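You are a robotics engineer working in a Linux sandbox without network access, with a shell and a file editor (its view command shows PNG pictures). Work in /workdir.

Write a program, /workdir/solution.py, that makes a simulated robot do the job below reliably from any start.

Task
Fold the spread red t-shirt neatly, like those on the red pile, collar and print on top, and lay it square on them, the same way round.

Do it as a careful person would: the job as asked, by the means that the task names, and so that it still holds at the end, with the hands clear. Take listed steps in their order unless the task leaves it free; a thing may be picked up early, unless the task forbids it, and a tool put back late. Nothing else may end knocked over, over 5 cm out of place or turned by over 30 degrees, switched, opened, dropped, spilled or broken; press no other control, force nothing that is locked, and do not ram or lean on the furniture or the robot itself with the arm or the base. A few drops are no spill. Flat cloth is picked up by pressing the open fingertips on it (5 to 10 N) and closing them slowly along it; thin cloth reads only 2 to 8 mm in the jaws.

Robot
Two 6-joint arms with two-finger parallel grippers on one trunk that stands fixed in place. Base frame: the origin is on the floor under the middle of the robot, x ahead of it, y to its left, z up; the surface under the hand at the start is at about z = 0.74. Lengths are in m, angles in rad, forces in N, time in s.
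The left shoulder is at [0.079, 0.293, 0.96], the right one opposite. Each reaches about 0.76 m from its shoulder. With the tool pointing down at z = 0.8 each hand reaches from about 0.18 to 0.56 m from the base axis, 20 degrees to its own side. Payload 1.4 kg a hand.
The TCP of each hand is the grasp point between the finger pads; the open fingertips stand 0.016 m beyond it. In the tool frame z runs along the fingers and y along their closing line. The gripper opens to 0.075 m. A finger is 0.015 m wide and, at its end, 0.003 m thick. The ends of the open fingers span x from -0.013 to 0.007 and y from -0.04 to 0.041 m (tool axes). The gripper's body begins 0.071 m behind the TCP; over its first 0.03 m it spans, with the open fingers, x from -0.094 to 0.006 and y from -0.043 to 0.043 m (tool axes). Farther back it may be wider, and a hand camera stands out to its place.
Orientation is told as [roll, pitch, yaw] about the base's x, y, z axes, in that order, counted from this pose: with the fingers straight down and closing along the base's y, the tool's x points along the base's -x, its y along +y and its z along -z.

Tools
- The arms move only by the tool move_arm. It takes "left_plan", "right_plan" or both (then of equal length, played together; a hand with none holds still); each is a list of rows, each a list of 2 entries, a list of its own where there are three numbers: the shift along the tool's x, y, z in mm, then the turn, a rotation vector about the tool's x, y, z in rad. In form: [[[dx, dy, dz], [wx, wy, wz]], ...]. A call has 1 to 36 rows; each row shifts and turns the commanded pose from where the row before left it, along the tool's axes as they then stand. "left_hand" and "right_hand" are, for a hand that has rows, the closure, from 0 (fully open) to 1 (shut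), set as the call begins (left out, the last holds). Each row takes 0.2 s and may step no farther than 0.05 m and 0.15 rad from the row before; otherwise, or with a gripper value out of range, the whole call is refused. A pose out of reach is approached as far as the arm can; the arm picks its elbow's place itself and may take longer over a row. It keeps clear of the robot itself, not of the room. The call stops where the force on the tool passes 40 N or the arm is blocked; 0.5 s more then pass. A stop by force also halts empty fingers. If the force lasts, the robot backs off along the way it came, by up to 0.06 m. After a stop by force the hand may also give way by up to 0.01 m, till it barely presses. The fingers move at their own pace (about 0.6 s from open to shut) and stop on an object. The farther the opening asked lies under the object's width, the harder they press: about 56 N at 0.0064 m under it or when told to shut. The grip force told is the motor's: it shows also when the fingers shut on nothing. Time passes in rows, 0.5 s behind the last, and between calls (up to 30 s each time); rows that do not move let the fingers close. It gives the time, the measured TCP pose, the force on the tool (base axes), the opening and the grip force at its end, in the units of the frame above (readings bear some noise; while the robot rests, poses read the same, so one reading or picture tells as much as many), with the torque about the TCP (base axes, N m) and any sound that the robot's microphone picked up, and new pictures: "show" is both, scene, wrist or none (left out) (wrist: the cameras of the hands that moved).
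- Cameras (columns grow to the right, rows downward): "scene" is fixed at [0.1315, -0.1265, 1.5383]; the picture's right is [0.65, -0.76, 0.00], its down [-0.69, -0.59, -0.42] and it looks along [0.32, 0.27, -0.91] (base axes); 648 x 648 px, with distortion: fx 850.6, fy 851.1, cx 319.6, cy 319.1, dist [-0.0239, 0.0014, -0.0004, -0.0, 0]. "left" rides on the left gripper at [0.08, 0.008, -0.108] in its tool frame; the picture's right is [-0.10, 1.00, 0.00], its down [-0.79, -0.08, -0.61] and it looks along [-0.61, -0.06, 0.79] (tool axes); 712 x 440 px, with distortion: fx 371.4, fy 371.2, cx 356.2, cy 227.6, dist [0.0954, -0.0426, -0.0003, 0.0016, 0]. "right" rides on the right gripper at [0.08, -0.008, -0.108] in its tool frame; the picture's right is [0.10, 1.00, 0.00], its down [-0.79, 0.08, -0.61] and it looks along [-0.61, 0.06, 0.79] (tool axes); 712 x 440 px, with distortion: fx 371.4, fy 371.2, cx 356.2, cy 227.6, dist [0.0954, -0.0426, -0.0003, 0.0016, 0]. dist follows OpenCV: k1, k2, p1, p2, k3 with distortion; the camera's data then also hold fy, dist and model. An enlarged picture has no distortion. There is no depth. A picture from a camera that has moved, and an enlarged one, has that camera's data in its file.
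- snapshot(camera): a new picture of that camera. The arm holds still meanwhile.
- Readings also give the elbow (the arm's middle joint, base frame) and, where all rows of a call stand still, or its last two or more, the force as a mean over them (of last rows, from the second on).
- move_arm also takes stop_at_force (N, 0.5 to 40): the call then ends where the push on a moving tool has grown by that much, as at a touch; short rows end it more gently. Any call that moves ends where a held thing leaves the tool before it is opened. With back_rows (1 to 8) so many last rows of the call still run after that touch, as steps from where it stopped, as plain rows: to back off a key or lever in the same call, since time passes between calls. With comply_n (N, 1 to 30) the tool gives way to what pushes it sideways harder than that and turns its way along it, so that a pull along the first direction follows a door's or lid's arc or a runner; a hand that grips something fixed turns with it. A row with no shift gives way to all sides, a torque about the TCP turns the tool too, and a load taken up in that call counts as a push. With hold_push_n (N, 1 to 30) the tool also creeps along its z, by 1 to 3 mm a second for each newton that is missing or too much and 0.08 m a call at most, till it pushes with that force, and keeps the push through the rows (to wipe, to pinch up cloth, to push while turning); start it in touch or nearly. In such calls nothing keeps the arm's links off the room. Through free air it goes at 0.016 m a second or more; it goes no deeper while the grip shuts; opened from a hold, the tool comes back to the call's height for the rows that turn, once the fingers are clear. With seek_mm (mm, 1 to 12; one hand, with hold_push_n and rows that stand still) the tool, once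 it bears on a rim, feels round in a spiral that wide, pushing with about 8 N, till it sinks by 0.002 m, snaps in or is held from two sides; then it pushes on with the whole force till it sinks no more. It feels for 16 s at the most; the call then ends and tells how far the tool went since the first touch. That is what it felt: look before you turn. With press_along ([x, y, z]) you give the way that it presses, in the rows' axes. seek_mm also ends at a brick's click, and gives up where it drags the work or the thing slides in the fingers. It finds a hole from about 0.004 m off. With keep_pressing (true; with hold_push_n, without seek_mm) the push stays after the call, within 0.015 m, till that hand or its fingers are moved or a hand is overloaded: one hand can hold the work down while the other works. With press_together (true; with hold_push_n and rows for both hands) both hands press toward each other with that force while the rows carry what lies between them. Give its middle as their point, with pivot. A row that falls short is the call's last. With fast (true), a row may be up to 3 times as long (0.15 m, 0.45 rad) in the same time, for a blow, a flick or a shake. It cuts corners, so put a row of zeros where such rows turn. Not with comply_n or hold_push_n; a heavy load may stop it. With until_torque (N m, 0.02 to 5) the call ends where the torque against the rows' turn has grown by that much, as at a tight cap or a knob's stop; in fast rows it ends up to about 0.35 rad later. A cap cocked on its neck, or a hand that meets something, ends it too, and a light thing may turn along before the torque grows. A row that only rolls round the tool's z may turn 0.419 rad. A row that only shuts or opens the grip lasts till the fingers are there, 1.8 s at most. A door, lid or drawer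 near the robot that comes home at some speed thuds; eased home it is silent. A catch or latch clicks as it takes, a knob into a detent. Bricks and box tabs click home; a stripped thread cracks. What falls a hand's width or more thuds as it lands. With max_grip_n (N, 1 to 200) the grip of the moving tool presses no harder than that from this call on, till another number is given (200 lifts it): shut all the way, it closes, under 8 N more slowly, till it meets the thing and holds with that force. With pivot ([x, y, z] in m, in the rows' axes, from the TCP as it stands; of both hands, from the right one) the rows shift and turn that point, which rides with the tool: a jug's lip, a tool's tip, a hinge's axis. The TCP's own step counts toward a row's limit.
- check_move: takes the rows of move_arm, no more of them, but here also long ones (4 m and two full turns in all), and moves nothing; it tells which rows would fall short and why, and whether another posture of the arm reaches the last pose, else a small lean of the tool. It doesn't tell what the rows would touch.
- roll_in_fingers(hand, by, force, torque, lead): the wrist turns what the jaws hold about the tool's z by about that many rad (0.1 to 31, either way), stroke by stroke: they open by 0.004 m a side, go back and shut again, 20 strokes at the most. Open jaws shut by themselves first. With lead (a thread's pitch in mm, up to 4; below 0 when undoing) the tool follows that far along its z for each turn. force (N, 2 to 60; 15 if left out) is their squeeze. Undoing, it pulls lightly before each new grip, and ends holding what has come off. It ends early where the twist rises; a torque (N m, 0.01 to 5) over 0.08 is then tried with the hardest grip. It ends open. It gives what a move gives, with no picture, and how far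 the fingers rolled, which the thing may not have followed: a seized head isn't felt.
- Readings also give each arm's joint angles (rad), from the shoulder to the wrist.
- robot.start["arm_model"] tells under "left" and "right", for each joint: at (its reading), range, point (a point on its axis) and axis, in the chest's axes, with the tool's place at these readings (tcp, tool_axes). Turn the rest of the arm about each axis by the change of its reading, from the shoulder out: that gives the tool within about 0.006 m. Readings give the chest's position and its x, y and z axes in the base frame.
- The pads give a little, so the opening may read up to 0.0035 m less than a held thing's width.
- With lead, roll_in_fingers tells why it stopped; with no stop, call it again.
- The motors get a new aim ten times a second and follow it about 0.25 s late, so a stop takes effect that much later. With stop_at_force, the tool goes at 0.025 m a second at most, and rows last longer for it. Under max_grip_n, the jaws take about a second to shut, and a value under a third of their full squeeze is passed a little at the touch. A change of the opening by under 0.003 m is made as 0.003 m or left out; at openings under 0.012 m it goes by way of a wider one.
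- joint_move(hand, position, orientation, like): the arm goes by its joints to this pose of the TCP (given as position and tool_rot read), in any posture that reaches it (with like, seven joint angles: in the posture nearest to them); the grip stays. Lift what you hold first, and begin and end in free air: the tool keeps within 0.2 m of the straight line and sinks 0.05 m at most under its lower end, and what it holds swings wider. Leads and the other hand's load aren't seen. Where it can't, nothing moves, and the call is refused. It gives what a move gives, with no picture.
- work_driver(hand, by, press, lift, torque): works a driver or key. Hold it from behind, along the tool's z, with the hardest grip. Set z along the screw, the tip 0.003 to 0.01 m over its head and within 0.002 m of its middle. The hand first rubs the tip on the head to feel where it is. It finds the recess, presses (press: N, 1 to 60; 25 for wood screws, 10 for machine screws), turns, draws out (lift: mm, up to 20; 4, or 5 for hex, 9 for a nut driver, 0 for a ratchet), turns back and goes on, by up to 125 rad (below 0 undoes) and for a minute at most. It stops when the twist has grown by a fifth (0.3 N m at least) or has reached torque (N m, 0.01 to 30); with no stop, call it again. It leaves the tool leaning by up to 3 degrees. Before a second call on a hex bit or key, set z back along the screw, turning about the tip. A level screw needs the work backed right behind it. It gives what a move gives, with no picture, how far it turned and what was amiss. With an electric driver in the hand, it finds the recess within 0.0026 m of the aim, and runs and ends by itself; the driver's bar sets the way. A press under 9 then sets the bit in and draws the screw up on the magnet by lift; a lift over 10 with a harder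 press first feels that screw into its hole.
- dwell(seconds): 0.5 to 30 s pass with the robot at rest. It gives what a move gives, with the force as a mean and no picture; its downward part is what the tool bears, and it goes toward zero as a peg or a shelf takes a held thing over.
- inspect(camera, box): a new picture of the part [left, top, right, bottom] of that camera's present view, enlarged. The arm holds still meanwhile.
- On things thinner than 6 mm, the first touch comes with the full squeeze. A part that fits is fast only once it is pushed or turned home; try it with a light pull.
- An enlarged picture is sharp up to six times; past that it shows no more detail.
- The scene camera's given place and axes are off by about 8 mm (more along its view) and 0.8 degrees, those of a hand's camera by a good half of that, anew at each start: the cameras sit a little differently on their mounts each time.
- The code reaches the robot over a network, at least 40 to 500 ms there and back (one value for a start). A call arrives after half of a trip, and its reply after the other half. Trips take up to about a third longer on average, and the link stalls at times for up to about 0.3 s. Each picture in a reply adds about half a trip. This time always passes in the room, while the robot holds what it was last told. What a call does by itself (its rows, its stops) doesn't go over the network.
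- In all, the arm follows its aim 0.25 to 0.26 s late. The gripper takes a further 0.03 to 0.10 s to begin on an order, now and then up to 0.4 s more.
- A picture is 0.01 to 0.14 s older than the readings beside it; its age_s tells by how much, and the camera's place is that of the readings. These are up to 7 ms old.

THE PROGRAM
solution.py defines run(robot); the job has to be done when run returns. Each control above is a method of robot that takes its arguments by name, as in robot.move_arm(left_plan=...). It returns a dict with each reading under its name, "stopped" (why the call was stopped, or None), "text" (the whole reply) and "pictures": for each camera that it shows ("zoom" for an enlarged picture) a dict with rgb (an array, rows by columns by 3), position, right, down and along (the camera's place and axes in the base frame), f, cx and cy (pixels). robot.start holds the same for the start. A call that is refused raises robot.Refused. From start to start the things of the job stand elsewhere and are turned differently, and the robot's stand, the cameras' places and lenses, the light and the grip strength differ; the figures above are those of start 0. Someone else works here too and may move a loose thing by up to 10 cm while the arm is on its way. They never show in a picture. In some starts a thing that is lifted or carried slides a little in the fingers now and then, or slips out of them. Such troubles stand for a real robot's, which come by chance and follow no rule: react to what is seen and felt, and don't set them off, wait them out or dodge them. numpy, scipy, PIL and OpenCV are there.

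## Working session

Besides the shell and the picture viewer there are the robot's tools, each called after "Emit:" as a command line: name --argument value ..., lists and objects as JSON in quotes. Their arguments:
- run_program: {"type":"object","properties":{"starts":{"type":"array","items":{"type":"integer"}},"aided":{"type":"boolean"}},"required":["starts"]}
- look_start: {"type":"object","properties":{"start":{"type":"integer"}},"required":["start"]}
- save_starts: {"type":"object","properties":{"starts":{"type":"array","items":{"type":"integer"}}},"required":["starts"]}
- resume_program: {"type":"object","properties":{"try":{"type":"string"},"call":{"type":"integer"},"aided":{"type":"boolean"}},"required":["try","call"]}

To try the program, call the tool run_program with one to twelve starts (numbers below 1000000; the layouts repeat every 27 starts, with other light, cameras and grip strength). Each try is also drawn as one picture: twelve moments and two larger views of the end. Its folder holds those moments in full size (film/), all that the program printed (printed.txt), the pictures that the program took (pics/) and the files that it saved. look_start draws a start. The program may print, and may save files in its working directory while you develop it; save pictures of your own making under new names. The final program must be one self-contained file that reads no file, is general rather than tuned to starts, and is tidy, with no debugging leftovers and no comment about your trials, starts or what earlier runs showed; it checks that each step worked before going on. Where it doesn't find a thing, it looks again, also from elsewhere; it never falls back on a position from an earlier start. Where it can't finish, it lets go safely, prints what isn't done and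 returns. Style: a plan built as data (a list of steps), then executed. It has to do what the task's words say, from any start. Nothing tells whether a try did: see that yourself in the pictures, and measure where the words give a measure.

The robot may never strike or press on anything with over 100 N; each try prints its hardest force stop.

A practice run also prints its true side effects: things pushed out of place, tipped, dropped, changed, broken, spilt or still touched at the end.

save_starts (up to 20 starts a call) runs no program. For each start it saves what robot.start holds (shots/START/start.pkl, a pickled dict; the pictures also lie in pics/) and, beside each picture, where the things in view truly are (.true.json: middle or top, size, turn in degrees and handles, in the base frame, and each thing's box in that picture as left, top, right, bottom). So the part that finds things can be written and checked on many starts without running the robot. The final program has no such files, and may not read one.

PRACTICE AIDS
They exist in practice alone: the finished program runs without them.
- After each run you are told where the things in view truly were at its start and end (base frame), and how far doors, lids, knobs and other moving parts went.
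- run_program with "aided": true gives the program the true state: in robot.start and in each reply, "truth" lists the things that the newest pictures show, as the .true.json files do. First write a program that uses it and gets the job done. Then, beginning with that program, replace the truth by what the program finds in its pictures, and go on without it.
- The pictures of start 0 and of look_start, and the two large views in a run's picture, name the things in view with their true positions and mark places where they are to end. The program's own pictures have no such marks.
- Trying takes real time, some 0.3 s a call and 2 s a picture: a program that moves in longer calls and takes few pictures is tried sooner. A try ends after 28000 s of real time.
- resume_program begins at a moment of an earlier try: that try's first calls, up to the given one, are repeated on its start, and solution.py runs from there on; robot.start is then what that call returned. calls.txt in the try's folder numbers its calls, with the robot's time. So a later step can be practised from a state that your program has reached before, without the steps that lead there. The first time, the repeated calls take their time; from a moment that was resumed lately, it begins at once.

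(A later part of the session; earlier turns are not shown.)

```bash
cd /workdir && cat src/c_job.py | head -420
```

```text
# ---------------------------------------------------------------- where to press on cloth to slide it

SIGN = {"left": 1, "right": -1}
SHOULDERS = {"left": np.array([0.079, 0.293]), "right": np.array([0.079, -0.293])}
REACH = 0.56                                # of a hand on the table, from its shoulder
PATCH = 0.015


def cuts(cells, velocity):
    """Straight cuts through sliding cloth, as rows of normal, offset and the push that has to cross
    the cut if no hand lies beyond it. Cloth buckles where that push is great."""
    drag = velocity / (np.linalg.norm(velocity, axis=1, keepdims=True) + 1e-9)
    rows = []
    for angle in np.arange(24) * np.pi / 12:
        (depth, side), (push, shear) = (cells @ spin(angle)).T, (drag @ spin(angle)).T
        for offset in np.arange(depth.min() + 0.02, depth.max() - 0.02, 0.02):
            line, beyond = side[np.abs(depth - offset) < 0.75 * PATCH], depth > offset
            ends = np.array([[line.min() - PATCH / 2], [line.max() + PATCH / 2]])
            moments = (side[beyond] - ends) @ push[beyond] - (depth[beyond] - offset) @ shear[beyond]
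            rows.append([*unit(angle), offset, 1.5 * PATCH * (moments / (line - ends).sum(axis=1)).max()])
    return np.array(rows)


def passing(points, start, ends):
    """How near the lines from the start to the ends come to the points, and on which side these lie."""
    line, off = ends - start, points - start
    share = np.clip((off * line).sum(-1) / (line * line).sum(-1), 0, 1)
    return (np.linalg.norm(off - share[..., None] * line, axis=-1),
            line[..., 0] * off[..., 1] - line[..., 1] * off[..., 0])


def pressing_spots(shape, target):
    """For each hand the spot of the cloth, within reach all the way, that pulls the rest along best."""
    cells = np.stack(np.meshgrid(*[np.arange(-22, 23) * PATCH] * 2), -1).reshape(-1, 2)
    depth = shape.moved(np.zeros(2), 0.0).distance(cells)
    cells, spots = cells[depth < 0], cells[depth < -0.02]
    shift, turning = target.middle - shape.middle, (target.heading - shape.heading) * cells[:, ::-1] * [-1, 1]
    table = np.vstack([cuts(cells, turning + shift @ spin(shape.toward(target, share).heading))
                       for share in (0.1, 0.9)])
    unheld = 1.0 * (spots @ table[:, :2].T < table[:, 2] + 0.01)
    places = np.array([s.middle + spots @ spin(s.heading).T for s in (shape, shape.toward(target, 0.5), target)])
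    left, right = (np.flatnonzero(((np.linalg.norm(places - SHOULDERS[h], axis=-1) < REACH)
                                   & (places[..., 0] > PLATE_FRONT + 0.06)).all(axis=0)) for h in HANDS)
    if not (len(left) and len(right)):
        return None
    at_left, at_right = places[:, left, None], places[:, None, right]
    near_left, side_left = passing(at_right, SHOULDERS["left"], at_left)
    near_right, side_right = passing(at_left, SHOULDERS["right"], at_right)
    apart = np.linalg.norm(at_left - at_right, axis=-1)[0]
    clash = ((np.minimum(near_left, near_right) < 0.08) | ((side_left > 0) & (side_right < 0))).any(axis=0)
    cost = ((unheld[left] * np.maximum(table[:, 3], 0) ** 5) @ unheld[right].T) ** 0.2 - 0.03 * apart
    cost[clash | (apart < 0.2)] = np.inf
    i, j = np.unravel_index(cost.argmin(), cost.shape)
    if not np.isfinite(cost[i, j]):
        return None
    return {"left": spots[left[i]] + [shape.MIDDLE, 0], "right": spots[right[j]] + [shape.MIDDLE, 0]}


# ---------------------------------------------------------------- handling cloth

PARK = {h: Goal([0.33, 0.44 * s], 0.95, yaw=-1.1 * s, firm=0.05) for h, s in SIGN.items()}
NEARLY_SHUT = 0.006
EMPTY = 0.0005                              # jaws that read less hold nothing
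PINCH_PUSH = 6
WIPE = 0.02                                 # by which opening jaws brush the pinched bit of cloth flat


class Grip:
    """A pinch across the cloth's edge, with one finger on the cloth and one on the table beside it."""

    def __init__(self, point, outward, outer, opening, outside=0.013, follow=1.0):
        self.point = point                  # of the edge, in the shape's axes
        self.outward = outward              # the way off the cloth, in the shape's axes
        self.outer = outer                  # the sign, along the tool's y, of the finger on the table
        self.opening = opening
        self.outside = outside              # how far off the edge that finger stands
        self.follow = follow                # 1 keeps the inner finger in place as the jaws shut
        self.drop = 0.002                   # by which the outer fingertip comes down ahead of the inner
        self.tilt = 0.0
        self.least = 0.001                  # what the jaws read when they hold all layers

    def lean(self, drop):
        return -self.outer * drop / self.opening

    def way_out(self, shape):
        return unit(shape.heading + self.outward)

    def goal(self, shape, rise, firm=1.0):
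        return Goal(shape.at(*self.point) + self.way_out(shape) * (self.outside - self.opening / 2),
                    shape.heights[0] + rise, wrap(shape.heading + self.outward - self.outer * np.pi / 2),
                    self.lean(self.drop), self.tilt, care=(2, 30, 1), firm=firm)


class LayeredGrip(Grip):
    """A pinch of several layers, close beside the other hand. It has to be levelled on them by feel."""

    def __init__(self, point, outer, opening, outside, follow, least, bias):
        super().__init__(point, np.pi, outer, opening, outside, follow)
        self.drop, self.tilt, self.least = 0.007, 0.45, least
        self.bias = bias                    # by which the outer fingertip is set lower than level


class Handler:
    """Looks at the shirt and the pile, and slides, pinches, carries and lets go of cloth."""

    def __init__(self, robot):
        self.body = Body(robot)
        self.eyes = Eyes(self.body)
        self.shirt = None
        self.pile = None
        self.seen = []                      # the views of the last look with the arms aside

    def glance(self, goals, show="wrist", **options):
        self.body.move(goals, show=show, **options)
        return self.eyes.views()

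    def overlook(self, place):
        """Views of this place from each hand that gets over it, one after the other."""
        views = []
        for hand in HANDS:
            way = place - SHOULDERS[hand]
            if np.linalg.norm(way) < REACH + 0.02:
                bearing = np.arctan2(way[1], way[0])
                goal = Goal(place - 0.08 * unit(bearing), 0.97, bearing, tilt=-0.3, firm=0.1)
                views += [v for v in self.glance({**PARK, hand: goal}, gaps={hand: NEARLY_SHUT}) if v.name == hand]
        return views

    def find(self, shape, others, closely=False):
        """Takes the arms aside and finds the shape anew; from nearby too, if that is asked or needed."""
        self.seen = self.glance(PARK, show="both")
        places = [[shape.middle] * closely, [shape.middle], [shape.middle + [0, y] for y in (-0.12, 0.12)]]
        for look_from, enough in zip(places, (0.6, 0.45, 0.35)):
            self.seen += [view for place in look_from for view in self.overlook(place)]
            found = self.eyes.search(self.seen, shape, 0.2, 0.8, others)
            if found:
                found, share = self.eyes.refine(self.seen, found, others)
                NOTE(self, "found", share)
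                if share > enough:
                    return found
        raise Failure("the cloth is not to be seen in the shape that it should have")

    def find_shirt(self):
        self.shirt = self.find(self.shirt, [self.pile])
        NOTE(self, "look", self.eyes.astray(self.seen, self.shirt, [self.pile]))

    def find_pile(self):
        self.note_pile(self.find(self.pile, [self.shirt] if self.shirt else [], closely=True))
        NOTE(self, "pile")

    def note_pile(self, pile):
        self.pile = pile
        half = np.r_[0.122, 0.108, pile.heights[1] + 0.01 - TABLE_Z]
        self.body.planner.obstacles = [(np.r_[pile.middle, TABLE_Z], half)]

    def track(self, views, swing, **options):
        """The shirt's place fitted anew, with its sizes kept, and the share of the borders that it meets."""
        spread = np.r_[0.02, 0.02, swing, 0 * self.shirt.sizes]
        return self.eyes.refine(views, self.shirt, [self.pile], spread, **options)

    def approach(self, waypoints, shape, **options):
        """Brings the hands to just above their work, and makes sure that it is still there."""
        self.body.move(waypoints, show="both", **options)
        if self.body.reading["stopped"]:
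            raise Setback("an arm was stopped on its way")
        views = self.eyes.views()
        NOTE(self, "approached", self.eyes.bare(views, shape))
        if self.eyes.bare(views, shape) > 0.003:
            raise Setback("the cloth has been moved")
        return views

    def downward(self, hands):
        """The way to the table in the tools' axes."""
        way = -sum(self.body.pose(h)[1][2] for h in hands)
        return (way / np.linalg.norm(way)).tolist()

    def press(self, hands, force):
        """Lets the hands sink till they bear on the table with this force."""
        body = self.body
        for rows in (10, 4, 4, 4, 4, 4):
            before = {h: body.tip(h)[2] for h in hands}
            body.wait(hands, rows, hold_push_n=force, press_along=self.downward(hands))
            if all(before[h] - 0.004 < body.tip(h)[2] < TABLE_Z + 0.018 for h in hands):
                return

    def drag(self, stages, push):
        """Takes hands that bear on the table through the stages, and makes up for what they trail."""
        body = self.body
        body.shove(stages, 0.02, hold_push_n=push)
        for hand, goal in stages[-1].items():
            goal.tip[2] = body.tip(hand)[2]
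        if max(np.linalg.norm(g.tip - body.tip(h)) for h, g in stages[-1].items()) > 0.008:
            body.shove(stages[-1:], 0.02, hold_push_n=push)

    def slide(self, target, spots):
        """Presses a hand on each spot of the shirt and slides it to the target."""
        body, shirt = self.body, self.shirt
        angle, packed = target.heading - shirt.heading, isinstance(shirt, Packet)

        def goals(spots, share, heights, firm=1.0):
            return {h: Goal(shirt.toward(target, share).at(*spots[h]), heights[h], -0.8 * s + (share - 0.5) * angle,
                            care=(1.5, 1, 1), firm=firm) for h, s in SIGN.items()}

        self.approach([goals(spots, 0, dict.fromkeys(HANDS, shirt.heights[-1] + rise), firm)
                       for rise, firm in ((0.09, 0.1), (0.045, 0.5), (0.025, 1.0), (0.015, 1.0))],
                      shirt, gaps=dict.fromkeys(HANDS, NEARLY_SHUT))
        self.press(HANDS, 4 if packed else 3)
        held, heights = {h: shirt.own(body.tip(h)[:2]) for h in HANDS}, {h: body.tip(h)[2] for h in HANDS}
        NOTE(self, "spots", spots, held)
        count = int(abs(angle) / 0.2) + 1
        self.drag([goals(held, (i + 1) / count, heights) for i in range(count)], 4 if packed else 2)
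        ends = {h: body.tip(h)[:2] for h in HANDS}
        body.move({h: body.here(h, rise=0.08, firm=0.3) for h in HANDS})
        self.shirt = target
        self.find_shirt()
        if packed:
            # The outline is nearly square, so a hand that kept its spot has to tell the quarter.
            quarters = [self.shirt.moved(self.shirt.middle, self.shirt.heading + k * np.pi / 2) for k in (0, -1, 1)]
            self.shirt = min(quarters, key=lambda s: min(np.linalg.norm(s.at(*held[h]) - ends[h]) for h in HANDS))
            if self.shirt is not quarters[0]:
                self.find_shirt()

    def place(self, x, y, heading, within, within_turn):
        """Slides the shirt, a quarter turn at a time, till it lies there."""
        for _ in range(6):
            target = self.shirt.changed([x, y, heading, *self.shirt.sizes])
            angle = abs(heading - self.shirt.heading)
            if (np.abs(target.values - self.shirt.values)[:2] < within).all() and angle < within_turn:
                return
            for share in np.array([1, 0.75, 0.5, 0.25]) / max(np.ceil(angle / 1.9), 1):
                spots = pressing_spots(self.shirt, self.shirt.toward(target, share))
                if spots:
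                    break
            else:
                raise Failure("the shirt is out of reach")
            self.slide(self.shirt.toward(target, share), spots)
        raise Failure("the shirt does not slide into place")

    def level(self, grips):
        """Rocks hands that bear on their outer fingertip to the inner one, then to where both bear."""
        body = self.body

        def heights(side):
            return {h: body.tip(h)[2] + side * g.outer * g.opening / 2 * body.pose(h)[1][2, 1]
                    for h, g in grips.items()}

        def rock(drops):
            goals = {h: body.here(h, care=(2, 30, 1)) for h in grips}
            for hand, goal in goals.items():
                goal.angles[1] = grips[hand].lean(drops[hand])
            body.shove([goals] * 4, 0.02, hold_push_n=PINCH_PUSH, press_along=self.downward(grips))

        table = heights(1)
        rock(dict.fromkeys(grips, -0.003))
        cloth = heights(-1)
        rock({h: cloth[h] - table[h] + g.bias for h, g in grips.items()})
        NOTE(self, "level", {h: np.array([cloth[h] - table[h], heights(-1)[h] - cloth[h], heights(1)[h] - table[h]]) * 1000 for h in grips})

    def pinch(self, grips):
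        """Presses the open fingertips on the cloth and shuts them. Tells where the inner ones stood."""
        body = self.body
        views = self.approach([{h: g.goal(self.shirt, rise, firm) for h, g in grips.items()}
                               for rise, firm in ((0.09, 0.1), (0.05, 0.5), (0.032, 1.0), (0.024, 1.0))],
                              self.shirt, gaps={h: g.opening for h, g in grips.items()})
        near = dict.fromkeys(grips, self.shirt)
        for view in views:
            if view.name in grips and isinstance(self.shirt, Shirt):
                shape, share = self.track([view], 0.01, focus=(body.tip(view.name)[:2], 0.16))
                near[view.name] = shape if share > 0.5 else self.shirt
        NOTE(self, "hover", {h: self.shirt.own(s.at(*grips[h].point)) - grips[h].point for h, s in near.items()})
        goals = {h: g.goal(near[h], 0.014) for h, g in grips.items()}
        body.move(goals)
        body.settle(goals, within=0.005)
        self.press(grips, PINCH_PUSH)
        layered = {h: g for h, g in grips.items() if isinstance(g, LayeredGrip)}
        if layered:
            self.level(layered)
        before, ways = {h: body.tip(h)[:2] for h in grips}, {h: g.way_out(self.shirt) for h, g in grips.items()}
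        poses = {}
        for hand, grip in grips.items():
            (p, R), shift = body.aim[hand], np.r_[ways[hand], 0] * grip.follow * (NEARLY_SHUT - grip.opening) / 2
            poses[hand] = [(p + shift * share, R) for share in (0.5, 1, 1, 1)]
        body.play(poses, "both", gaps=dict.fromkeys(grips, 0), hold_push_n=PINCH_PUSH, press_along=self.downward(grips))
        for hand, grip in layered.items():
            # A hand that was drawn outward bore on its outer finger alone; another try makes up for that.
            grip.bias += -0.0012 if (body.tip(hand)[:2] - before[hand]) @ ways[hand] > 0.001 else 0.0012
        self.shirt = self.track(self.eyes.views(), 0.05)[0]
        inner = {h: before[h] - ways[h] * g.opening / 2 for h, g in grips.items()}
        held = {h: np.array([self.shirt.own(inner[h])[0], near[h].own(inner[h])[1]]) for h in grips}
        NOTE(self, "pinched", {h: self.shirt.own(body.tip(h)[:2]) for h in grips}, held)
        return held

    def hold(self, grips_for):
        """Pinches till both hands have cloth. Tells which points of the shape they hold."""
        held, grips = {}, grips_for(self.shirt)
        for last in (False, False, True):
            held.update(self.pinch(grips))
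            missed = {h: g for h, g in grips.items() if self.body.gap(h) < (EMPTY if last else g.least)}
            if not missed:
                return held
            together = any(isinstance(g, LayeredGrip) for g in grips.values())
            grips = grips if together else missed
            self.release({h: g.way_out(self.shirt) * 0.012 for h, g in grips.items()})
            if together:
                self.find_shirt()
                for hand, fresh in grips_for(self.shirt).items():
                    grips[hand].point = fresh.point
            for grip in missed.values():
                grip.opening, grip.outside = grip.opening + 0.004, grip.outside + 0.002
        raise Setback("the cloth could not be pinched")

    def holding(self):
        return all(self.body.gap(h) > EMPTY for h in HANDS)

    def carry(self, waypoints, **options):
        """Takes the cloth through the waypoints, and on after a stop. Tells whether both hands kept it."""
        body = self.body
        body.move(waypoints, **options)
        if body.reading["stopped"]:
            nearest = np.argmin([np.linalg.norm(goals["left"].tip - body.tip("left")) for goals in waypoints])
            body.move(waypoints[nearest:], **options)
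        return self.holding()

    def try_lift(self, waypoints, **options):
        """The first bit of a carry. Where the cloth slips there, it is laid back for another try."""
        back = {h: self.body.here(h, rise=0.008) for h in HANDS}
        if not self.carry(waypoints, **options):
            self.body.move(waypoints[-2::-1] + [back], **options)
            raise Setback("the cloth slipped out of the fingers")

    def release(self, shifts, gap=0.03):
        """Opens these hands, brushes each pinched bit of cloth over by its shift, and rises."""
        body = self.body
        body.move([{h: body.here(h, shift * share, 0.004 * share) for h, shift in shifts.items()}
                   for share in (0.1, 0.3, 0.6, 1.0)], gaps=dict.fromkeys(shifts, gap))
        body.move([{h: body.here(h, shift * 0.3, rise, firm=firm) for h, shift in shifts.items()}
                   for rise, firm in ((0.025, 0.5), (0.09, 0.1))])

    def let_go(self):
        """Sets down whatever the hands may hold, and lifts them off it."""
        body = self.body
        gripping = [h for h in HANDS if body.shut[h]]
        if gripping:
            body.move({h: body.here(h, rise=min(0.83 - body.tip(h)[2], 0), firm=0.3) for h in gripping})
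            self.release(dict.fromkeys(gripping, np.zeros(2)))
        body.move({h: body.here(h, rise=max(0.9 - body.tip(h)[2], 0), firm=0.1) for h in HANDS})

    def abreast(self, taut, off=0.0):
        """A maker of goals for both hands side by side, that carry what they hold square and taut."""
        span = np.linalg.norm(self.body.tip("left")[:2] - self.body.tip("right")[:2]) / 2 + taut
        tilts = {h: attitude(self.body.pose(h)[1])[2] for h in HANDS}

        def goals(shape, along, z, lean, ahead=0.0, higher=0.0):
            return {h: Goal(shape.at(along + s * ahead, off + s * span), z + s * higher,
                            wrap(shape.heading - s * np.pi / 2), s * lean, tilts[h], care=(2, 1, 2))
                    for h, s in SIGN.items()}

        return goals


# ---------------------------------------------------------------- the steps

# Poses from which the left hand, and mirrored the right, view the spread shirt: along, across, z, yaw, tilt.
SURVEY = [(0.20, 0.21, 0.90, -1.9, 0.3), (0.08, 0.17, 0.90, -0.9, 0.0), (0.07, 0.15, 0.85, 0.0, -0.1),
          (0.20, 0.14, 0.90, 1.0, 0.0), (0.30, 0.16, 0.84, -0.4, 0.1)]
# Where the hands look from, one pair of places after the other, till shirt and pile are found.
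LOOKOUTS = [((0.33, 0.44), (0.3, -0.46)), ((0.33, 0.2), (0.33, -0.25)), ((0.42, 0.25), (0.36, -0.6))]
PILE_TOP = TABLE_Z + 0.041
PILE_NEAR = -0.13                           # the y at which both hands reach the pile
FOLDED = 0.245                              # the length of a folded shirt

# How a hand folds its part of a side in: the point of the edge that it takes and that edge's slant, the line
# that it mirrors the point on, how far it pulls toward the hem, its arc's height, and its wipe at the end.
Flap = namedtuple("Flap", "point slant line pull arc wipe")
CUFF = Flap((0.3595, 0.269), -0.53, 0.116, 0.012, 0.115, 0.03)
SEAM = Flap((0.022, 0.182), 0.0, 0.096, 0.0, 0.05, WIPE)
HEM_END = 0.507                             # from where the hem was to where it is laid
HEM_TAUT, CREASE_TAUT = 0.008, 0.007
TRIM = 0.002                                # by which the left hand is kept back against the right


class Job(Handler):
    def __init__(self, robot):
        super().__init__(robot)
        self.home = None                    # where the pile stood before it was pushed

    def survey(self):
        """Finds shirt and pile, and calibrates cameras and arms on the shirt's outline."""
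        spread = Shirt([0.22, 0, 0] + [OPEN] * 4, (TABLE_Z + 0.002,))
        stack = Packet([0.35, -0.46, 0, 0.226, 0.2, 0.09], (TABLE_Z + 0.008, PILE_TOP - 0.006))
        first = []
        for left, right in LOOKOUTS:
            first += self.glance({"left": Goal(left, 0.95, yaw=-1.1, firm=0.05),
                                  "right": Goal(right, 0.96, tilt=-0.45, firm=0.1)}, show="both")
            shirt = self.eyes.search(first, spread, 0.35, 0.8)
            pile = shirt and self.eyes.search(first, stack, 0.3, 0.0, [shirt])
            if pile:
                break
        else:
            raise Failure("the pile is not to be seen" if shirt else "the shirt is not to be seen")
        views = list(first)
        for along, across, z, yaw, tilt in SURVEY:
            x, y = shirt.at(along)
            views += self.glance({h: Goal([max(x, 0.29), np.clip(y, -0.08, 0.08) + s * across], z, s * yaw, 0, tilt,
                                          firm=0.1) for h, s in SIGN.items()})
        shirt, share = self.eyes.calibrate(views, shirt, [pile])
        if share < 0.55:
            raise Setback("the views of the shirt do not agree")
        self.shirt, self.seen = shirt, first
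        self.note_pile(self.eyes.refine(first, pile, [shirt], np.r_[0.03, 0.03, 0.1, 0, 0, 0])[0])
        NOTE(self, "survey", share, np.degrees(self.eyes.errors["left"][6:]), np.degrees(self.eyes.errors["right"][6:]))
        if self.eyes.printed(first, shirt) > 0.001:
            raise Failure("the shirt lies with its print up")

    def fold_side(self, side):
        """One hand takes the cuff, the other the side seam at the hem, and both swing that side over."""
        body = self.body
        flaps = dict(zip(HANDS[::side], (CUFF, SEAM)))
        held = self.hold(lambda _: {h: Grip(np.multiply(f.point, [1, side]), side * (np.pi / 2 - f.slant), side, 0.036)
```

```bash
cd /workdir && sed -n '420,640p' src/c_job.py; cat mk.sh; cat dev/wrap.py
```

```text
        held = self.hold(lambda _: {h: Grip(np.multiply(f.point, [1, side]), side * (np.pi / 2 - f.slant), side, 0.036)
                                    for h, f in flaps.items()})
        shirt = self.shirt
        begin = {h: shirt.own(body.tip(h)[:2]) for h in HANDS}
        end = {h: np.array([held[h][0] - f.pull, 2 * side * f.line - held[h][1]]) for h, f in flaps.items()}
        second = (shirt.sizes < OPEN / 2).any()

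        def goals(angle):
            share = (1 - np.cos(angle)) / 2
            return {h: Goal(shirt.at(*(begin[h] + share * (end[h] - begin[h]))),
                            TABLE_Z + 0.012 + share * (0.016 if second and f is CUFF else 0.01) + f.arc * np.sin(angle),
                            shirt.heading - side * f.slant * np.cos(angle), care=(1, 1, 0.5)) for h, f in flaps.items()}

        arc = [goals(angle) for angle in np.linspace(0, np.pi, 11)]
        self.try_lift(arc[1:4], stride=0.03)
        self.carry(arc[4:9], stride=0.03)
        self.carry(arc[9:], stride=0.03)
        body.settle(arc[-1], within=0.004)
        NOTE(self, "over", {h: shirt.own(body.tip(h)[:2]) - end[h] for h in HANDS})
        self.release({h: unit(shirt.heading - side * np.pi / 2) * f.wipe for h, f in flaps.items()}, 0.02)
        self.shirt = Shirt(shirt.values, (TABLE_Z + 0.002, TABLE_Z + 0.007))
        self.shirt.sizes[1 - side:3 - side] = 0.1
        self.find_shirt()

    def fold_hem(self):
        """Lifts the hem high, which draws the collar within reach, and lays the hem on the collar."""
        body, opening, outside = self.body, 0.04, 0.013
        self.hold(lambda shirt: {h: LayeredGrip((0, s * (shirt.edge(s, 0) - 0.02)), -s, opening, outside, 0, 0.0021, 0)
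                                 for h, s in SIGN.items()})
        shirt = self.shirt
        start, off = shirt.own((body.tip("left")[:2] + body.tip("right")[:2]) / 2)
        off += sum(s * (shirt.edge(s, SHOULDER) - shirt.edge(s, 0)) for s in (1, -1)) / 2
        self.try_lift([{h: body.here(h, rise=0.04) for h in HANDS}])
        goals = self.abreast(HEM_TAUT, off)
        self.shirt = shirt.moved(shirt.at(Shirt.MIDDLE - 0.18), shirt.heading)
        self.carry([goals(shirt, start - 0.022, 0.86, 0), goals(shirt, start - 0.035, 0.99, 0),
                    goals(self.shirt, 0.275, 0.96, 0)], stride=0.025, show="both")
        self.shirt = self.track(self.eyes.views(), 0.02, within=0.08, focus=(self.shirt.at(0.5), 0.15))[0]
        NOTE(self, "lifted")
        end = HEM_END - (opening - outside)
        self.carry([goals(self.shirt, *way) for way in
                    ((end - 0.125, 0.895, 0), (end - 0.07, 0.833, 0.2), (end - 0.03, 0.795, 0.2))],
                   stride=0.025, show="both")
        self.shirt = self.track(self.eyes.views(), 0.02, focus=(self.shirt.at(0.5), 0.15))[0]
        NOTE(self, "over")
        last = goals(self.shirt, end, 0.77, 0.2)
        self.carry([last], stride=0.012)
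        body.settle(last, within=0.005)
        self.release(dict.fromkeys(HANDS, unit(self.shirt.heading) * WIPE))
        self.shirt = Packet([*self.shirt.at(HEM_END - FOLDED / 2), self.shirt.heading, FOLDED, 0.205, 0.0],
                            (TABLE_Z + 0.008, TABLE_Z + 0.022))
        self.find_shirt()

    def push_pile(self, y, within):
        """Pushes the pile sideways with the right hand's open fingertips, low down on its side."""
        body = self.body
        for _ in range(3):
            pile, side = self.pile, np.sign(y - self.pile.middle[1])
            if abs(y - pile.middle[1]) < within:
                return

            def goal(y, back, z, firm=1.0):
                return {"right": Goal([pile.middle[0], y - side * (pile.edge(0) + 0.009 + back)], z,
                                      -side * (np.pi / 2 + 0.04), 0, -0.12, care=(10, 10, 1), firm=firm)}

            beside = pile.middle[1]
            self.approach([goal(beside, 0.035, 0.9, 0.1), goal(beside, 0.035, 0.84, 0.5)], pile, gaps={"right": MAX_GAP})
            body.move([goal(beside, 0.035, 0.775), goal(beside, 0.035, 0.76)])
            self.press(["right"], 3)
            low = body.tip("right")[2] + 0.012
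            body.planner.obstacles = []
            body.move([goal(beside, 0.035, low + 0.005), goal(beside, 0.015, low), goal(y, 0, low)], stride=0.015)
            reached = y + body.tip("right")[1] - goal(y, 0, low)["right"].tip[1]
            NOTE(self, "pushed", reached - y)
            body.move([goal(reached, 0.025, low + 0.008), goal(reached, 0.05, 0.9, 0.1)])
            self.note_pile(pile.moved(np.array([pile.middle[0], reached]), 0.0))
            self.find_pile()

    def fetch_pile(self):
        self.find_pile()
        if self.home is None:
            self.home = self.pile.middle
        self.push_pile(PILE_NEAR, 0.04)

    def lay_on_pile(self):
        """Takes the packet by its crease and drapes it on the pile from the far end, front up."""
        body, opening, outside = self.body, 0.05, 0.016
        self.find_shirt()

        def grips(packet):
            crease = -packet.sizes[0] / 2
            return {h: LayeredGrip((crease, -s * (packet.edge(crease) - 0.017)), s, opening, outside, 1, 0.0034, -0.001)
                    for h, s in SIGN.items()}

        self.hold(grips)
        packet = self.shirt.moved(self.shirt.middle, self.shirt.heading - np.pi)
        start, off = packet.own((body.tip("left")[:2] + body.tip("right")[:2]) / 2)
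        self.try_lift([{h: body.here(h, rise=0.045) for h in HANDS}], show="scene")
        if self.eyes.bare(self.eyes.views(), self.pile) > 0.003:
            body.move({h: body.here(h, rise=TABLE_Z + 0.015 - body.tip(h)[2]) for h in HANDS})
            raise Setback("the pile has been moved")
        NOTE(self, "raised", self.eyes.bare(self.eyes.views(), self.pile))
        goals, bite = self.abreast(CREASE_TAUT, off), opening - outside
        pile = self.pile.moved(self.pile.at(0.008, -0.002), self.pile.heading)
        high, far, end = PILE_TOP + FOLDED - bite - 0.039, 0.117, 0.6 * bite - 0.117
        way = [goals(packet, start, 0.88, 0.05), goals(packet, start + 0.02, high + 0.045, 0.1, 0, -TRIM)]
        way += [goals(pile, along, z, 0.1, TRIM, -TRIM) for along, z in
                ((far + 0.03, high + 0.045), (far + 0.03, high), (far - 0.05, high - 0.02),
                 (0.0, PILE_TOP + 0.115), (end + 0.04, PILE_TOP + 0.05))]
        last = goals(pile, end, PILE_TOP + 0.02, 0.1, TRIM)
        self.carry(way, stride=0.036, show="both")
        NOTE(self, "nearly")
        self.carry([last], stride=0.018)
        body.settle(last, within=0.004)
        self.shirt = Packet([*pile.values[:3], *packet.sizes], (PILE_TOP + 0.008, PILE_TOP + 0.022))  # DEV
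        NOTE(self, "draped")
        self.release(dict.fromkeys(HANDS, unit(pile.heading) * -WIPE), 0.035)
        self.glance(PARK, show="both")  # DEV
        NOTE(self, "laid")
        self.shirt = None
        self.note_pile(Packet(self.pile.values, (self.pile.heights[0], PILE_TOP + 0.022)))
        self.find_pile()

    def return_pile(self):
        self.push_pile(self.home[1], 0.015)

    def park(self):
        self.body.move(PARK, gaps=dict.fromkeys(HANDS, MAX_GAP))
        self.glance(PARK)  # DEV
        NOTE(self, "end")

    def is_spread(self):
        return self.eyes.astray(self.seen, self.shirt, [self.pile]) < 0.002

    def is_strip(self):
        folded = self.shirt.sizes[self.shirt.sizes < OPEN / 2]
        return self.is_spread() and (np.abs(folded - 0.1) < 0.04).all()

    def is_packet(self):
        return self.is_spread() and (np.abs(self.shirt.sizes[:2] - [FOLDED, 0.205]) < 0.045).all()

    def pile_is_near(self):
        return abs(self.pile.middle[1] - PILE_NEAR) < 0.04 and abs(self.pile.heading) < 0.3

    def lies_on_pile(self):
        NOTE(self, "checked", self.eyes.astray(self.seen, self.pile), self.eyes.printed(self.seen, self.pile))
        return (self.eyes.astray(self.seen, self.pile) < 0.001 and self.eyes.printed(self.seen, self.pile) > 0.0007
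                and (np.abs(self.pile.sizes[:2] - [0.23, 0.205]) < 0.035).all())

    def pile_is_home(self):
        return np.linalg.norm(self.pile.middle - self.home) < 0.04 and abs(self.pile.heading) < 0.4

    def hands_are_clear(self):
        return all(self.body.tip(h)[2] > PILE_TOP + 0.1 for h in HANDS)

    def perform(self, step):
        """Does one step and checks it. After a setback it lets go, looks again and begins anew."""
        for last in (False, False, True):
            try:
                if step.place:
                    NOTE(self, "=== slide " + step.name[-7:])
                    self.place(*step.place)
                NOTE(self, "=== " + step.name)
                step.action(self, *step.arguments)
                break
            except Setback as setback:
                NOTE(self, "setback", setback)
                if last:
                    raise
                self.let_go()
                if self.pile:
                    self.find_pile()
                if self.shirt:
                    self.find_shirt()
        if not step.check(self):
            raise Failure("it does not look as it should")

    def give_up(self):
        """Lets go, puts the pile back if it was moved, and takes the hands away."""
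        tasks = [self.let_go] + [self.find_pile, self.return_pile] * (self.home is not None) + [self.let_go, self.park]
        for task in tasks:
            try:
                task()
            except (Failure, self.body.robot.Refused) as trouble:
                print("Not done either:", task.__name__.replace("_", " "), "-", trouble)


# Where a step needs the shirt: x, y and heading of the hem's middle or the packet's, and the leeway in them.
Place = namedtuple("Place", "x y heading within within_turn")
Step = namedtuple("Step", "name place action arguments check")
TURNED = Place(0.35, 0.14, np.pi, (0.03, 0.025), 0.15)

PLAN = [
    Step("find the shirt and the pile", None, Job.survey, (), Job.is_spread),
    Step("fold the right side in", Place(0.228, 0.06, 0, (0.015, 0.025), 0.08), Job.fold_side, (-1,), Job.is_strip),
    Step("fold the left side in", Place(0.235, -0.06, 0, (0.015, 0.025), 0.08), Job.fold_side, (1,), Job.is_strip),
    Step("fold the hem up to the collar", Place(0.275, 0, 0, (0.015, 0.02), 0.08), Job.fold_hem, (), Job.is_packet),
    Step("push the pile within reach of both hands", TURNED, Job.fetch_pile, (), Job.pile_is_near),
    Step("lay the shirt on the pile", None, Job.lay_on_pile, (), Job.lies_on_pile),
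    Step("push the pile back", None, Job.return_pile, (), Job.pile_is_home),
    Step("take the hands away", None, Job.park, (), Job.hands_are_clear),
]


def run(robot):
    job = Job(robot)
    for number, step in enumerate(PLAN):
        try:
            job.perform(step)
        except (Failure, robot.Refused) as trouble:
            print("Could not", step.name + ":", trouble)
            print("Not done:", "; ".join(left.name for left in PLAN[number:-2] or [step]))
            job.give_up()
            return
#!/bin/bash
# dev build: mk.sh 'VARIANTS=...'
cd /workdir; cat src/a_motion.py src/b_vision.py src/c_job.py dev/wrap.py > solution.py; echo "${1:-VARIANTS=[{\}]}" >> solution.py


# ======================= dev only
import os,re,pickle,sys
np.set_printoptions(precision=3,suppress=True,linewidth=220)
LOG=open('log.txt','w') if os.path.exists('.link') else sys.stdout
def log(*a): print(*a,file=LOG,flush=True)
def startno():
    m=re.findall(r'start(\d+)',os.getcwd()); return int(m[-1]) if m else -1
class Proxy:
    def __init__(s,robot): s.r=robot; s.start=robot.start; s.Refused=robot.Refused; s.n=0; s.truth={}; s.job=None; s.np=0
    def move_arm(s,**kw):
        o=s.r.move_arm(**kw); s.n+=1
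        for t in o.get('truth') or []: s.truth[t['name']+str(round(t['centre'][2],2) if 'folded' in t['name'] else '')]=t
        hands=[h for h in HANDS if h+'_plan' in kw]; PL=s.job.body.planner
        q=np.concatenate([np.array(o[h+'_joint angles'])[Arm.JOINTS] for h in HANDS])
        log(f"#{s.n} [{o['time']:.1f}] n={len(kw[hands[0]+'_plan'])}",' '.join(f"{k}={round(v,2) if isinstance(v,float) else v}" for k,v in kw.items() if v!='none' and 'plan' not in k),
            ' | '.join(f"{h[0]} {PL.pose(q,h)[0]} a{attitude(PL.pose(q,h)[1]).round(2)} F{np.round(o[h+'_force']).astype(int).tolist()} g{o[h+'_finger_gap']} {o[h+'_gripper_force']}" for h in hands))
        for l in o['text'].split('\n'):
            if l.strip() and not any(l.startswith(k) for k in('time','left_','right_','chest','left joints','right joints','stops so far')): log('      >',l)
        if os.path.exists('.link'):
            os.makedirs('v',exist_ok=True); pickle.dump((kw,{k:v for k,v in o.items() if k not in('pictures','text')},s.job.body.way.copy(),getattr(s.job.body,'planned',None)),open('v/calls.pkl','ab')); s.job.body.planned=None
        if o.get('pictures'):
            s.np+=1
            if os.path.exists('.link'):
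                os.makedirs('v',exist_ok=True)
                for k,p in o['pictures'].items(): cv2.imwrite(f'v/{s.n:03d}_{k}.png',np.asarray(p['rgb'])[:,:,::-1])
                pickle.dump(dict({k:v for k,v in o.items() if k!='pictures'},pictures={k:{a:b for a,b in p.items() if a!='rgb'} for k,p in o['pictures'].items()}),open(f'v/{s.n:03d}.pkl','wb'))
        return o
def NOTE(job,what,*a):
    px=job.body.robot
    if os.path.exists('.link'):
        os.makedirs('v',exist_ok=True)
        pickle.dump(dict(what=what,n=px.n,errors=job.eyes.errors,shapes=[None if s is None else (type(s).__name__,s.values,s.heights) for s in (job.shirt,job.pile)],truth=px.truth),open('v/notes.pkl','ab'))
    if what.startswith('==='): log(what); return
    if not (job.shirt or job.pile): log('  *',what,*a); return
    log('  *',what,*[round(x,4) if isinstance(x,float) else x for x in a],'shirt',(job.shirt or job.pile).values,*(['pile',job.pile.values] if what in('survey','pile') else []))
    t=px.truth.get('small red t-shirt')
    sh=job.shirt or job.pile
    if t and what not in('hover','spots','level','sides','found','approached','raised','checked'):
        log('    truth in own frame: own',np.round([sh.own(np.array(c[:2])) for c in t['own_corners']],3).tolist(),'neck',sh.own(np.array(t['neck'][:2])),'top',t['top_z'],*(['corners',np.round([sh.own(np.array(c[:2])) for c in t['corners']],3).tolist()] if isinstance(sh,Packet) else []))
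    if what in('survey','pile','end'): log('    truth pile',[(t['centre'],t['yaw']) for k,t in px.truth.items() if 'folded' in k])
    if what=='end' and t: log('    truth end',t)
_route=Planner.route
def _r(self,*a):
    out=_route(self,*a)
    if BODY[0]: BODY[0].planned=out[-1]
    return out
Planner.route=_r; BODY=[None]
_run=run; _init=Job.__init__
def _new(self,robot): _init(self,robot); robot.job=self; BODY[0]=self.body
Job.__init__=_new
def run(robot):
    no=startno(); T=VARIANTS[no%len(VARIANTS)] if not isinstance(VARIANTS,dict) else VARIANTS.get(no,{}); log('variant',T); globals().update(T)
    if 'plan' in T: PLAN[:]=T['plan'](PLAN)
    _run(Proxy(robot))
```

```bash
cd /workdir/dev && for f in si.py cal3.py cal6.py exp1.py lib.py; do echo "=== $f"; cat $f; done
```

```text
=== si.py
from lib import *
def sight(e,v,show=None):
    other='left' if v.name=='right' else 'right'
    tip,R=e.body.pose(other); gap=e.body.gap(other)
    lum=cv2.GaussianBlur(np.float32(v.rgb).max(axis=2),(0,0),0.7)
    shifts=np.arange(-0.025,0.0251,0.0005)
    S,side,off,h=np.meshgrid(shifts,[-1,1],[-0.003,0.0025],np.linspace(-0.035,-0.012,8),indexing='ij')
    P=tip+np.stack([0*S,S+side*(gap/2+off),h],-1)@R.T
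    px=v.project(P)[0]
    val=np.log(8+g['map_coordinates'](lum,[px[...,1],px[...,0]],order=1,mode='nearest'))
    c=(val[:,:,0]-val[:,:,1]).mean(-1)
    c=c.min(axis=1)+c.mean(axis=1)
    k=c.argmax()
    return shifts[k],c[k]/2,px[k]
if __name__=='__main__':
  ims=[]
  for d in dirs('031'):
    g=code(d+'/solution.py'); out=[]
    for nt in notes(d):
        if nt['what']!='sight': continue
        e=eyes(g,d,nt); o=[]
        for v in sorted(views(e,d,nt['n']),key=lambda v:v.name):
            if v.name=='scene': continue
            s,c,px=sight(e,v); o.append(f"{1000*s*(1 if v.name=='left' else 1):5.1f}({c:.1f})")
            if no(d)==int(sys.argv[1]):
                im=np.ascontiguousarray(v.rgb[:,:,::-1])
                for p in px[:,1].reshape(-1,2)[::2]: cv2.circle(im,np.int32(p+.5).tolist(),1,(0,255,255),-1)
                ims.append(im[130:440,220:500])
        out.append('/'.join(o))
    print(no(d),' '.join(out))
  tile(ims,6)
=== cal3.py
from lib import *
import si,time
g=code('/workdir/runs/031_start1110/solution.py'); si.g=g
for k in 'fit clearance Planner HANDS TABLE_Z turn Shirt Packet OPEN'.split(): globals()[k]=g[k]
def calls_of(d):
    out=[]
    with open(d+'/v/calls.pkl','rb') as f:
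        while True:
            try: out.append(pickle.load(f))
            except EOFError: return out
def load(d):
    N=notes(d); sv=[n for n in N if n['what']=='survey'][0]; e=eyes(g,d,sv); C=calls_of(d)
    base=[v for n in range(1,sv['n']+1) if os.path.exists(f'{d}/v/{n:03d}.pkl') for v in views(e,d,n)]
    sights=[]; sviews=[]; touches=[]
    for nt in N:
        if nt['what']=='sight':
            vs=[v for v in views(e,d,nt['n']) if v.name!='scene']; sviews.append(vs); o=[]
            for v in vs:
                s,c,px=si.sight(e,v); other='left' if v.name=='right' else 'right'
                tip,R=e.body.pose(other); P=tip+R@[0,s,-0.023]; place,axes=v.camera()
                if c>0.55: o.append((v,other,(P-place)@axes))
            sights.append(o)
        if nt['what']=='touch':
            e.body.reading=C[nt['n']-1][1]; touches.append(e.body.posture())
    return e,sv,base,sviews,sights,touches
parts={"scene":slice(3,9),"left":slice(9,21),"right":slice(21,33)}
def sres(e,values,S):
    out=[]
    for v,other,ray in S:
        place,axes=v.camera(values[parts[v.name]]); tip,R=e.planner.arms[other].pose(Planner.joints(v.q,other)+values[parts[other]][6:])
        d=axes@ray; d/=np.linalg.norm(d); P=place+d*((tip+R@[0,0,-0.023]-place)@d)
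        out.append((P-tip)@R[:,1])
    return np.array(out)
def tres(e,values,T):
    return np.array([e.planner.arms[h].pose(Planner.joints(q,h)+values[parts[h]][6:])[0][2]-TABLE_Z for q in T for h in HANDS])
def calib(e,views,shirt,others,S,T,ws=7,wt=7,z0=0.002,spread=None,wv=0.1):
    spread=np.r_[0.05,0.05,0.1,e.SCENE_SPREAD,e.HAND_SPREAD,e.HAND_SPREAD] if spread is None else spread
    mine,weights=[],[]
    for view in views:
        border=view.border(shirt.heights); near=np.abs(clearance(shirt,border))
        keep=(near<0.08)&(np.linalg.norm(border[0]-view.camera()[0][:2],axis=1)<0.65)
        for other in others: keep&=near<np.abs(clearance(other,view.border(other.heights)))
        mine.append(keep); weights.append(np.full(keep.sum(),0.3 if view.name=='scene' else wv))
    borders={}
    def misfits(values):
        moved=shirt.changed([*values[:3],*shirt.sizes])
        for i,view in enumerate(views):
            errors=values[parts[view.name]]; key=(i,errors.tobytes())
            if key not in borders: borders[key]=view.border(shirt.heights,errors)[:,mine[i]]
            yield clearance(moved,borders[key])
        yield sres(e,values,S); yield tres(e,values,T)-z0
    W=np.concatenate(weights+[np.full(len(S),ws),np.full(2*len(T),wt)])
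    values=fit(lambda v:np.concatenate(list(misfits(v))),np.r_[shirt.values[:3],np.zeros(30)],spread,W,scales=(0.04,0.02,0.008,0.004))
    r=np.concatenate(list(misfits(values))[:len(views)])
    return values,np.median(np.abs(r))
if __name__=='__main__':
  np.set_printoptions(precision=1,suppress=True,linewidth=200)
  for d in dirs('031'):
    e,sv,base,sviews,sights,touches=load(d); shirt,pile=[shape(g,s) for s in sv['shapes']]
    t=sv['truth']['small red t-shirt']; oc=np.array(t['own_corners'])[:,:2]; hem=oc[:2].mean(0); nk=np.array(t['neck'][:2]); th=np.arctan2(*(nk-hem)[::-1])
    allS=[s for o in sights for s in o]
    print(no(d))
    old=np.r_[shirt.values[:3],e.errors['scene'],e.errors['left'],e.errors['right']]
    for name,vs,S,T in(('old',None,None,None),('sight0',base+sviews[0],sights[0]+sights[2],[]),('touch',base,[],touches),('all',base+sum(sviews,[]),allS,touches)):
        v,m=(old,0) if vs is None else calib(e,vs,shirt,[pile],S,T)
        print(f'  {name:7s} med {1000*m:.1f} shirt err',1000*(v[:2]-hem),f'{np.degrees(v[2]-th):.1f}','sight',np.array([1000*sres(e,v,o).mean() for o in sights]),'lr',np.round(1000*np.mean([sres(e,v,[s])*(1 if s[1]=='left' else -1) for s in allS]),1),'touch',1000*tres(e,v,touches))
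=== cal6.py
from cal3 import *
from scipy.spatial.transform import Rotation as Rot
np.set_printoptions(precision=1,suppress=True,linewidth=220)
TIP=g['TIP']
def fk(arm,J,dq,tilt=None,shift=None):
    n=len(J); R=np.tile(np.eye(3),(n,1,1)); t=np.zeros((n,3))
    for i,K in enumerate(arm.cross):
        if tilt is not None:
            Q=turn(tilt[i]); t=t+R@(arm.point[i]-Q@arm.point[i]+shift[i]); R=R@Q
        a=(J[:,i]+dq[:,i]-arm.at[i])[:,None,None]
        Q=np.eye(3)+np.sin(a)*K+(1-np.cos(a))*(K@K)
        t=t+np.einsum('nij,nj->ni',R,arm.point[i]-Q@arm.point[i]); R=R@Q
    return R@(arm.tcp+arm.axes@TIP)+t,R@arm.axes
def levers(arm,J,com=(-0.02,0,-0.12)):
    def z(J):
        tip,R,b=arm.place(J); return (tip+R@(np.array(com)-TIP))[:,2]+0.8*b[:,5,2]+0.8*b[:,3,2]+0.8*b[:,1,2]
    return np.array([-(z(J+1e-4*np.eye(6)[i])-z(J))/1e-4 for i in range(6)]).T
OFF=[0.01,0.025,0.03,0.05,0.05,0.08]
MODELS=dict(A=[],tilt=['tilt'],gain=['gain'],grav=['grav'],sgn=['sgn'],way=['way'],sin=['sin'],shift=['shift'])
SP=dict(tilt=[0.02]*18,gain=[0.02]*6,grav=[0,0.03,0.05,0.5,0.5,0],sgn=[0,0.01,0.01,0.02,0.02,0],way=[0.01]*6,sin=[0.015]*12,shift=[0.004]*18)
def run(d,models):
    e,sv,base,sviews,sights,touches=load(d); shirt,pile=[shape(g,s) for s in sv['shapes']]; C=calls_of(d)
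    t=sv['truth']['small red t-shirt']; oc=np.array(t['own_corners'])[:,:2]; hem=oc[:2].mean(0); nk=np.array(t['neck'][:2]); th=np.arctan2(*(nk-hem)[::-1])
    true=shirt.changed([*hem,th,*shirt.sizes])
    Q=[]; idx=lambda q:(Q.append(q),len(Q)-1)[1]
    V=[]
    for v in base+sum(sviews[:3],[]):
        if v.name=='scene': continue
        b=v.border(true.heights); near=np.abs(clearance(true,b)); keep=(near<0.12)&(np.linalg.norm(b[0]-v.camera()[0][:2],axis=1)<0.55)&(near<np.abs(clearance(pile,v.border(pile.heights))))
        V.append((v,idx(v.q),v.lines[keep]))
    S=[(v,idx(v.q),o,ray/np.linalg.norm(ray)) for s in sights for v,o,ray in s]; T=[idx(q) for q in touches]
    Q=np.array(Q); allq=np.array([np.concatenate([np.array(c[1][h+'_joint angles'])[[0,1,3,4,5,6]] for h in HANDS]) for c in C])
    way=np.array([C[np.abs(allq-q).sum(1).argmin()][2] for q in Q])
    arms=e.planner.arms; J={h:Planner.joints(Q,h) for h in HANDS}; L={h:levers(arms[h],J[h]) for h in HANDS}; told={h:fk(arms[h],J[h],0*J[h]) for h in HANDS}
    mism=np.abs(np.array([fk(arms[h],Planner.joints(allq,h),0*allq[:,:6])[0]-fk(arms[h],Planner.joints(allq,h),0*allq[:,:6])[1]@TIP-np.array([c[1][h+'_position'] for c in C]) for h in HANDS])).max()
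    out={}
    for name,terms in models.items():
        sp=np.concatenate([[0.004]*3,[0.006]*3,OFF]+[SP[k] for k in terms]); n=len(sp)
        def res(x):
            P={}
            for h,p in zip(HANDS,(x[:n],x[n:2*n])):
                dq=np.tile(p[6:12],(len(Q),1)); k=12; tilt=shift=cart=None
                for term in terms:
                    a=p[k:k+len(SP[term])]; k+=len(a)
                    if term in('tilt','shift') and tilt is None: tilt=np.zeros((6,3)); shift=np.zeros((6,3))
                    if term=='tilt': tilt=a.reshape(6,3)
                    if term=='shift': shift=a.reshape(6,3)
                    if term=='gain': dq=dq+a*(J[h]-J[h].mean(0))
                    if term=='grav': dq=dq+a*(L[h]-L[h].mean(0))
                    if term=='sgn': dq=dq+a*np.tanh(L[h]/0.005)
                    if term=='way': dq=dq+a*Planner.joints(way,h)
                    if term=='sin': dq=dq+a[:6]*np.sin(2*J[h])+a[6:]*np.cos(2*J[h])
                    if term=='cart': cart=a
                tip,R=fk(arms[h],J[h],dq,tilt,shift)
                if cart is not None:
                    tcp=tip-R@TIP; R=turn(cart[3:6])@R; tip=tcp+cart[:3]+R@TIP
                P[h]=(tip,R,p[:3],turn(p[3:6]))
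            def cam(v,i):
                tip,R,m,M=P[v.name]; t0,R0=told[v.name][0][i],told[v.name][1][i]
                return tip[i]+R[i]@(R0.T@(v.told[0]-t0)+m),R[i]@M@R0.T@v.told[1]
            pts=[]
            for v,i,l in V:
                pl,ax=cam(v,i); l=l@ax.T; pts.append(pl[:2]+l[:,:2]/np.minimum(l[:,2:],-.05)*(0.742-pl[2]))
            r1=true.changed([*(true.values[:3]+x[-3:]),*true.sizes]).distance(np.vstack(pts)); r2=[]
            for v,i,o,ray in S:
                pl,ax=cam(v,i); dd=ax@ray; tip,R=P[o][0][i],P[o][1][i]; r2.append((pl+dd*((tip+R@[0,0,-.023]-pl)@dd)-tip)@R[:,1])
            r3=np.concatenate([P[h][0][T,2]-0.742 for h in HANDS])
            return r1,np.array(r2),r3
        x0=np.zeros(2*n+3); r=res(x0); W=np.r_[np.full(len(r[0]),.1),np.full(len(r[1]),7),np.full(len(r[2]),7)]
        spread=np.r_[sp,sp,0.001,0.001,0.002]
        x=fit(lambda x:np.concatenate(res(x)),x0,spread,W,scales=(0.08,0.04,0.02,0.008,0.004)); r=res(x); rr=np.concatenate(r)
        cost=(W*rr**2/(0.004**2+rr**2)).sum()+((x[spread>0]/spread[spread>0])**2).sum()
        out[name]=(cost,x,n,r)
    return out,mism
if __name__=='__main__':
    for d in dirs('031'):
        if str(no(d)) not in sys.argv[1]: continue
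        out,mism=run(d,MODELS)
        print(no(d),f'fk mismatch {1000*mism:.1f}',' '.join(f'{k}:{v[0]:.0f}' for k,v in out.items()),flush=True)
=== exp1.py
def exp(job):
    body=job.body
    for x,y,z,touch in ((0.275,0,0.775,1),(0.25,0,0.99,0),(0.37,0,0.96,0),(0.43,0,0.775,1),(0.56,0,0.775,1),(0.47,0.14,0.775,1),(0.44,0.14,0.96,0),(0.47,-0.13,0.96,0),(0.47,-0.13,0.80,1),(0.25,-0.13,0.80,1),(0.33,0.14,0.775,1)):
        def goals(z,firm=1.0): return {h:Goal([x,y+s*0.085],z,-s*np.pi/2,0,0.45,care=(2,30,1),firm=firm) for h,s in SIGN.items()}
        body.move([goals(max(z,0.83),0.3),goals(z)],gaps=dict.fromkeys(HANDS,0.06),show='both')
        NOTE(job,'sight',x,y,z)
        if touch:
            body.move(goals(0.757),gaps=dict.fromkeys(HANDS,NEARLY_SHUT))
            job.press(HANDS,3)
            NOTE(job,'touch',x,y)
            body.move({h:body.here(h,rise=0.06,firm=0.3) for h in HANDS})
    job.find_shirt()
VARIANTS=[dict(plan=lambda P:[P[0],Step('exp',None,exp,(),lambda j:True)])]
=== lib.py
import sys,glob,pickle,json,os,numpy as np,cv2
SRC={}
def code(path='/workdir/solution.py'):
    g={'__name__':'sol'}; exec(open(path).read(),g); return g
def notes(d):
    out=[]
    with open(d+'/v/notes.pkl','rb') as f:
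        while True:
            try: out.append(pickle.load(f))
            except EOFError: return out
def dirs(run):
    return sorted([d for r in run.split('+') for d in glob.glob(f'/workdir/runs/{r}*')],key=lambda d:(os.path.basename(d)[:3],int(d.split('start')[1].split('_')[0])))
def no(d): return int(d.split('start')[1].split('_')[0])
def reading(d,n):
    r=pickle.load(open(f'{d}/v/{n:03d}.pkl','rb'))
    for k,p in r['pictures'].items(): p['rgb']=cv2.imread(f'{d}/v/{n:03d}_{k}.png')[:,:,::-1]
    return r
class Fake:
    def __init__(s,d): s.start=pickle.load(open(f'/workdir/shots/{no(d)%27}/start.pkl','rb'))
def eyes(g,d,note=None):
    b=g['Body'](Fake(d)); e=g['Eyes'](b)
    if note:
        e.errors=note['errors']
        for h,a in b.planner.arms.items(): a.offset=e.errors[h][6:]
    return e
def views(e,d,n):
    e.body.reading=reading(d,n); vs=e.views()
    for v in vs: v.rgb=e.body.reading['pictures'][v.name]['rgb']
    return vs
def shape(g,s): return g[s[0]](s[1],s[2])
def rect(v,origin,heading,box,z,res=0.0015):
    # picture with +along upward, +across leftward
    a=np.arange(box[1],box[0],-res); c=np.arange(box[3],box[2],-res)
    A,C=np.meshgrid(a,c,indexing='ij'); u=np.array([np.cos(heading),np.sin(heading)]); w=np.array([-u[1],u[0]])
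    P=origin+A[...,None]*u+C[...,None]*w
    px,dep=v.project(np.dstack([P,np.full(A.shape,z)])); px=np.float32(np.clip(px,-9999,9999)); px[dep<0.02]=-99
    im=cv2.remap(np.ascontiguousarray(v.rgb[:,:,::-1]),px[...,0],px[...,1],cv2.INTER_LINEAR)
    return im,P
def bright(im):
    red=(im[...,2].astype(float)-im[...,1])/(im[...,2]+8.)>0.36
    k=170/np.percentile(im[...,2][red],70) if red.sum()>100 else 1
    return np.clip(im*k,0,255).astype(np.uint8)
def tile(ims,cols,out='/workdir/dev/m.png'):
    h=max(i.shape[0] for i in ims); w=max(i.shape[1] for i in ims)
    ims=[cv2.copyMakeBorder(i,0,h-i.shape[0],0,w-i.shape[1]+2,0) for i in ims]
    while len(ims)%cols: ims.append(ims[0]*0)
    cv2.imwrite(out,np.vstack([np.hstack(ims[i:i+cols]) for i in range(0,len(ims),cols)]))
```

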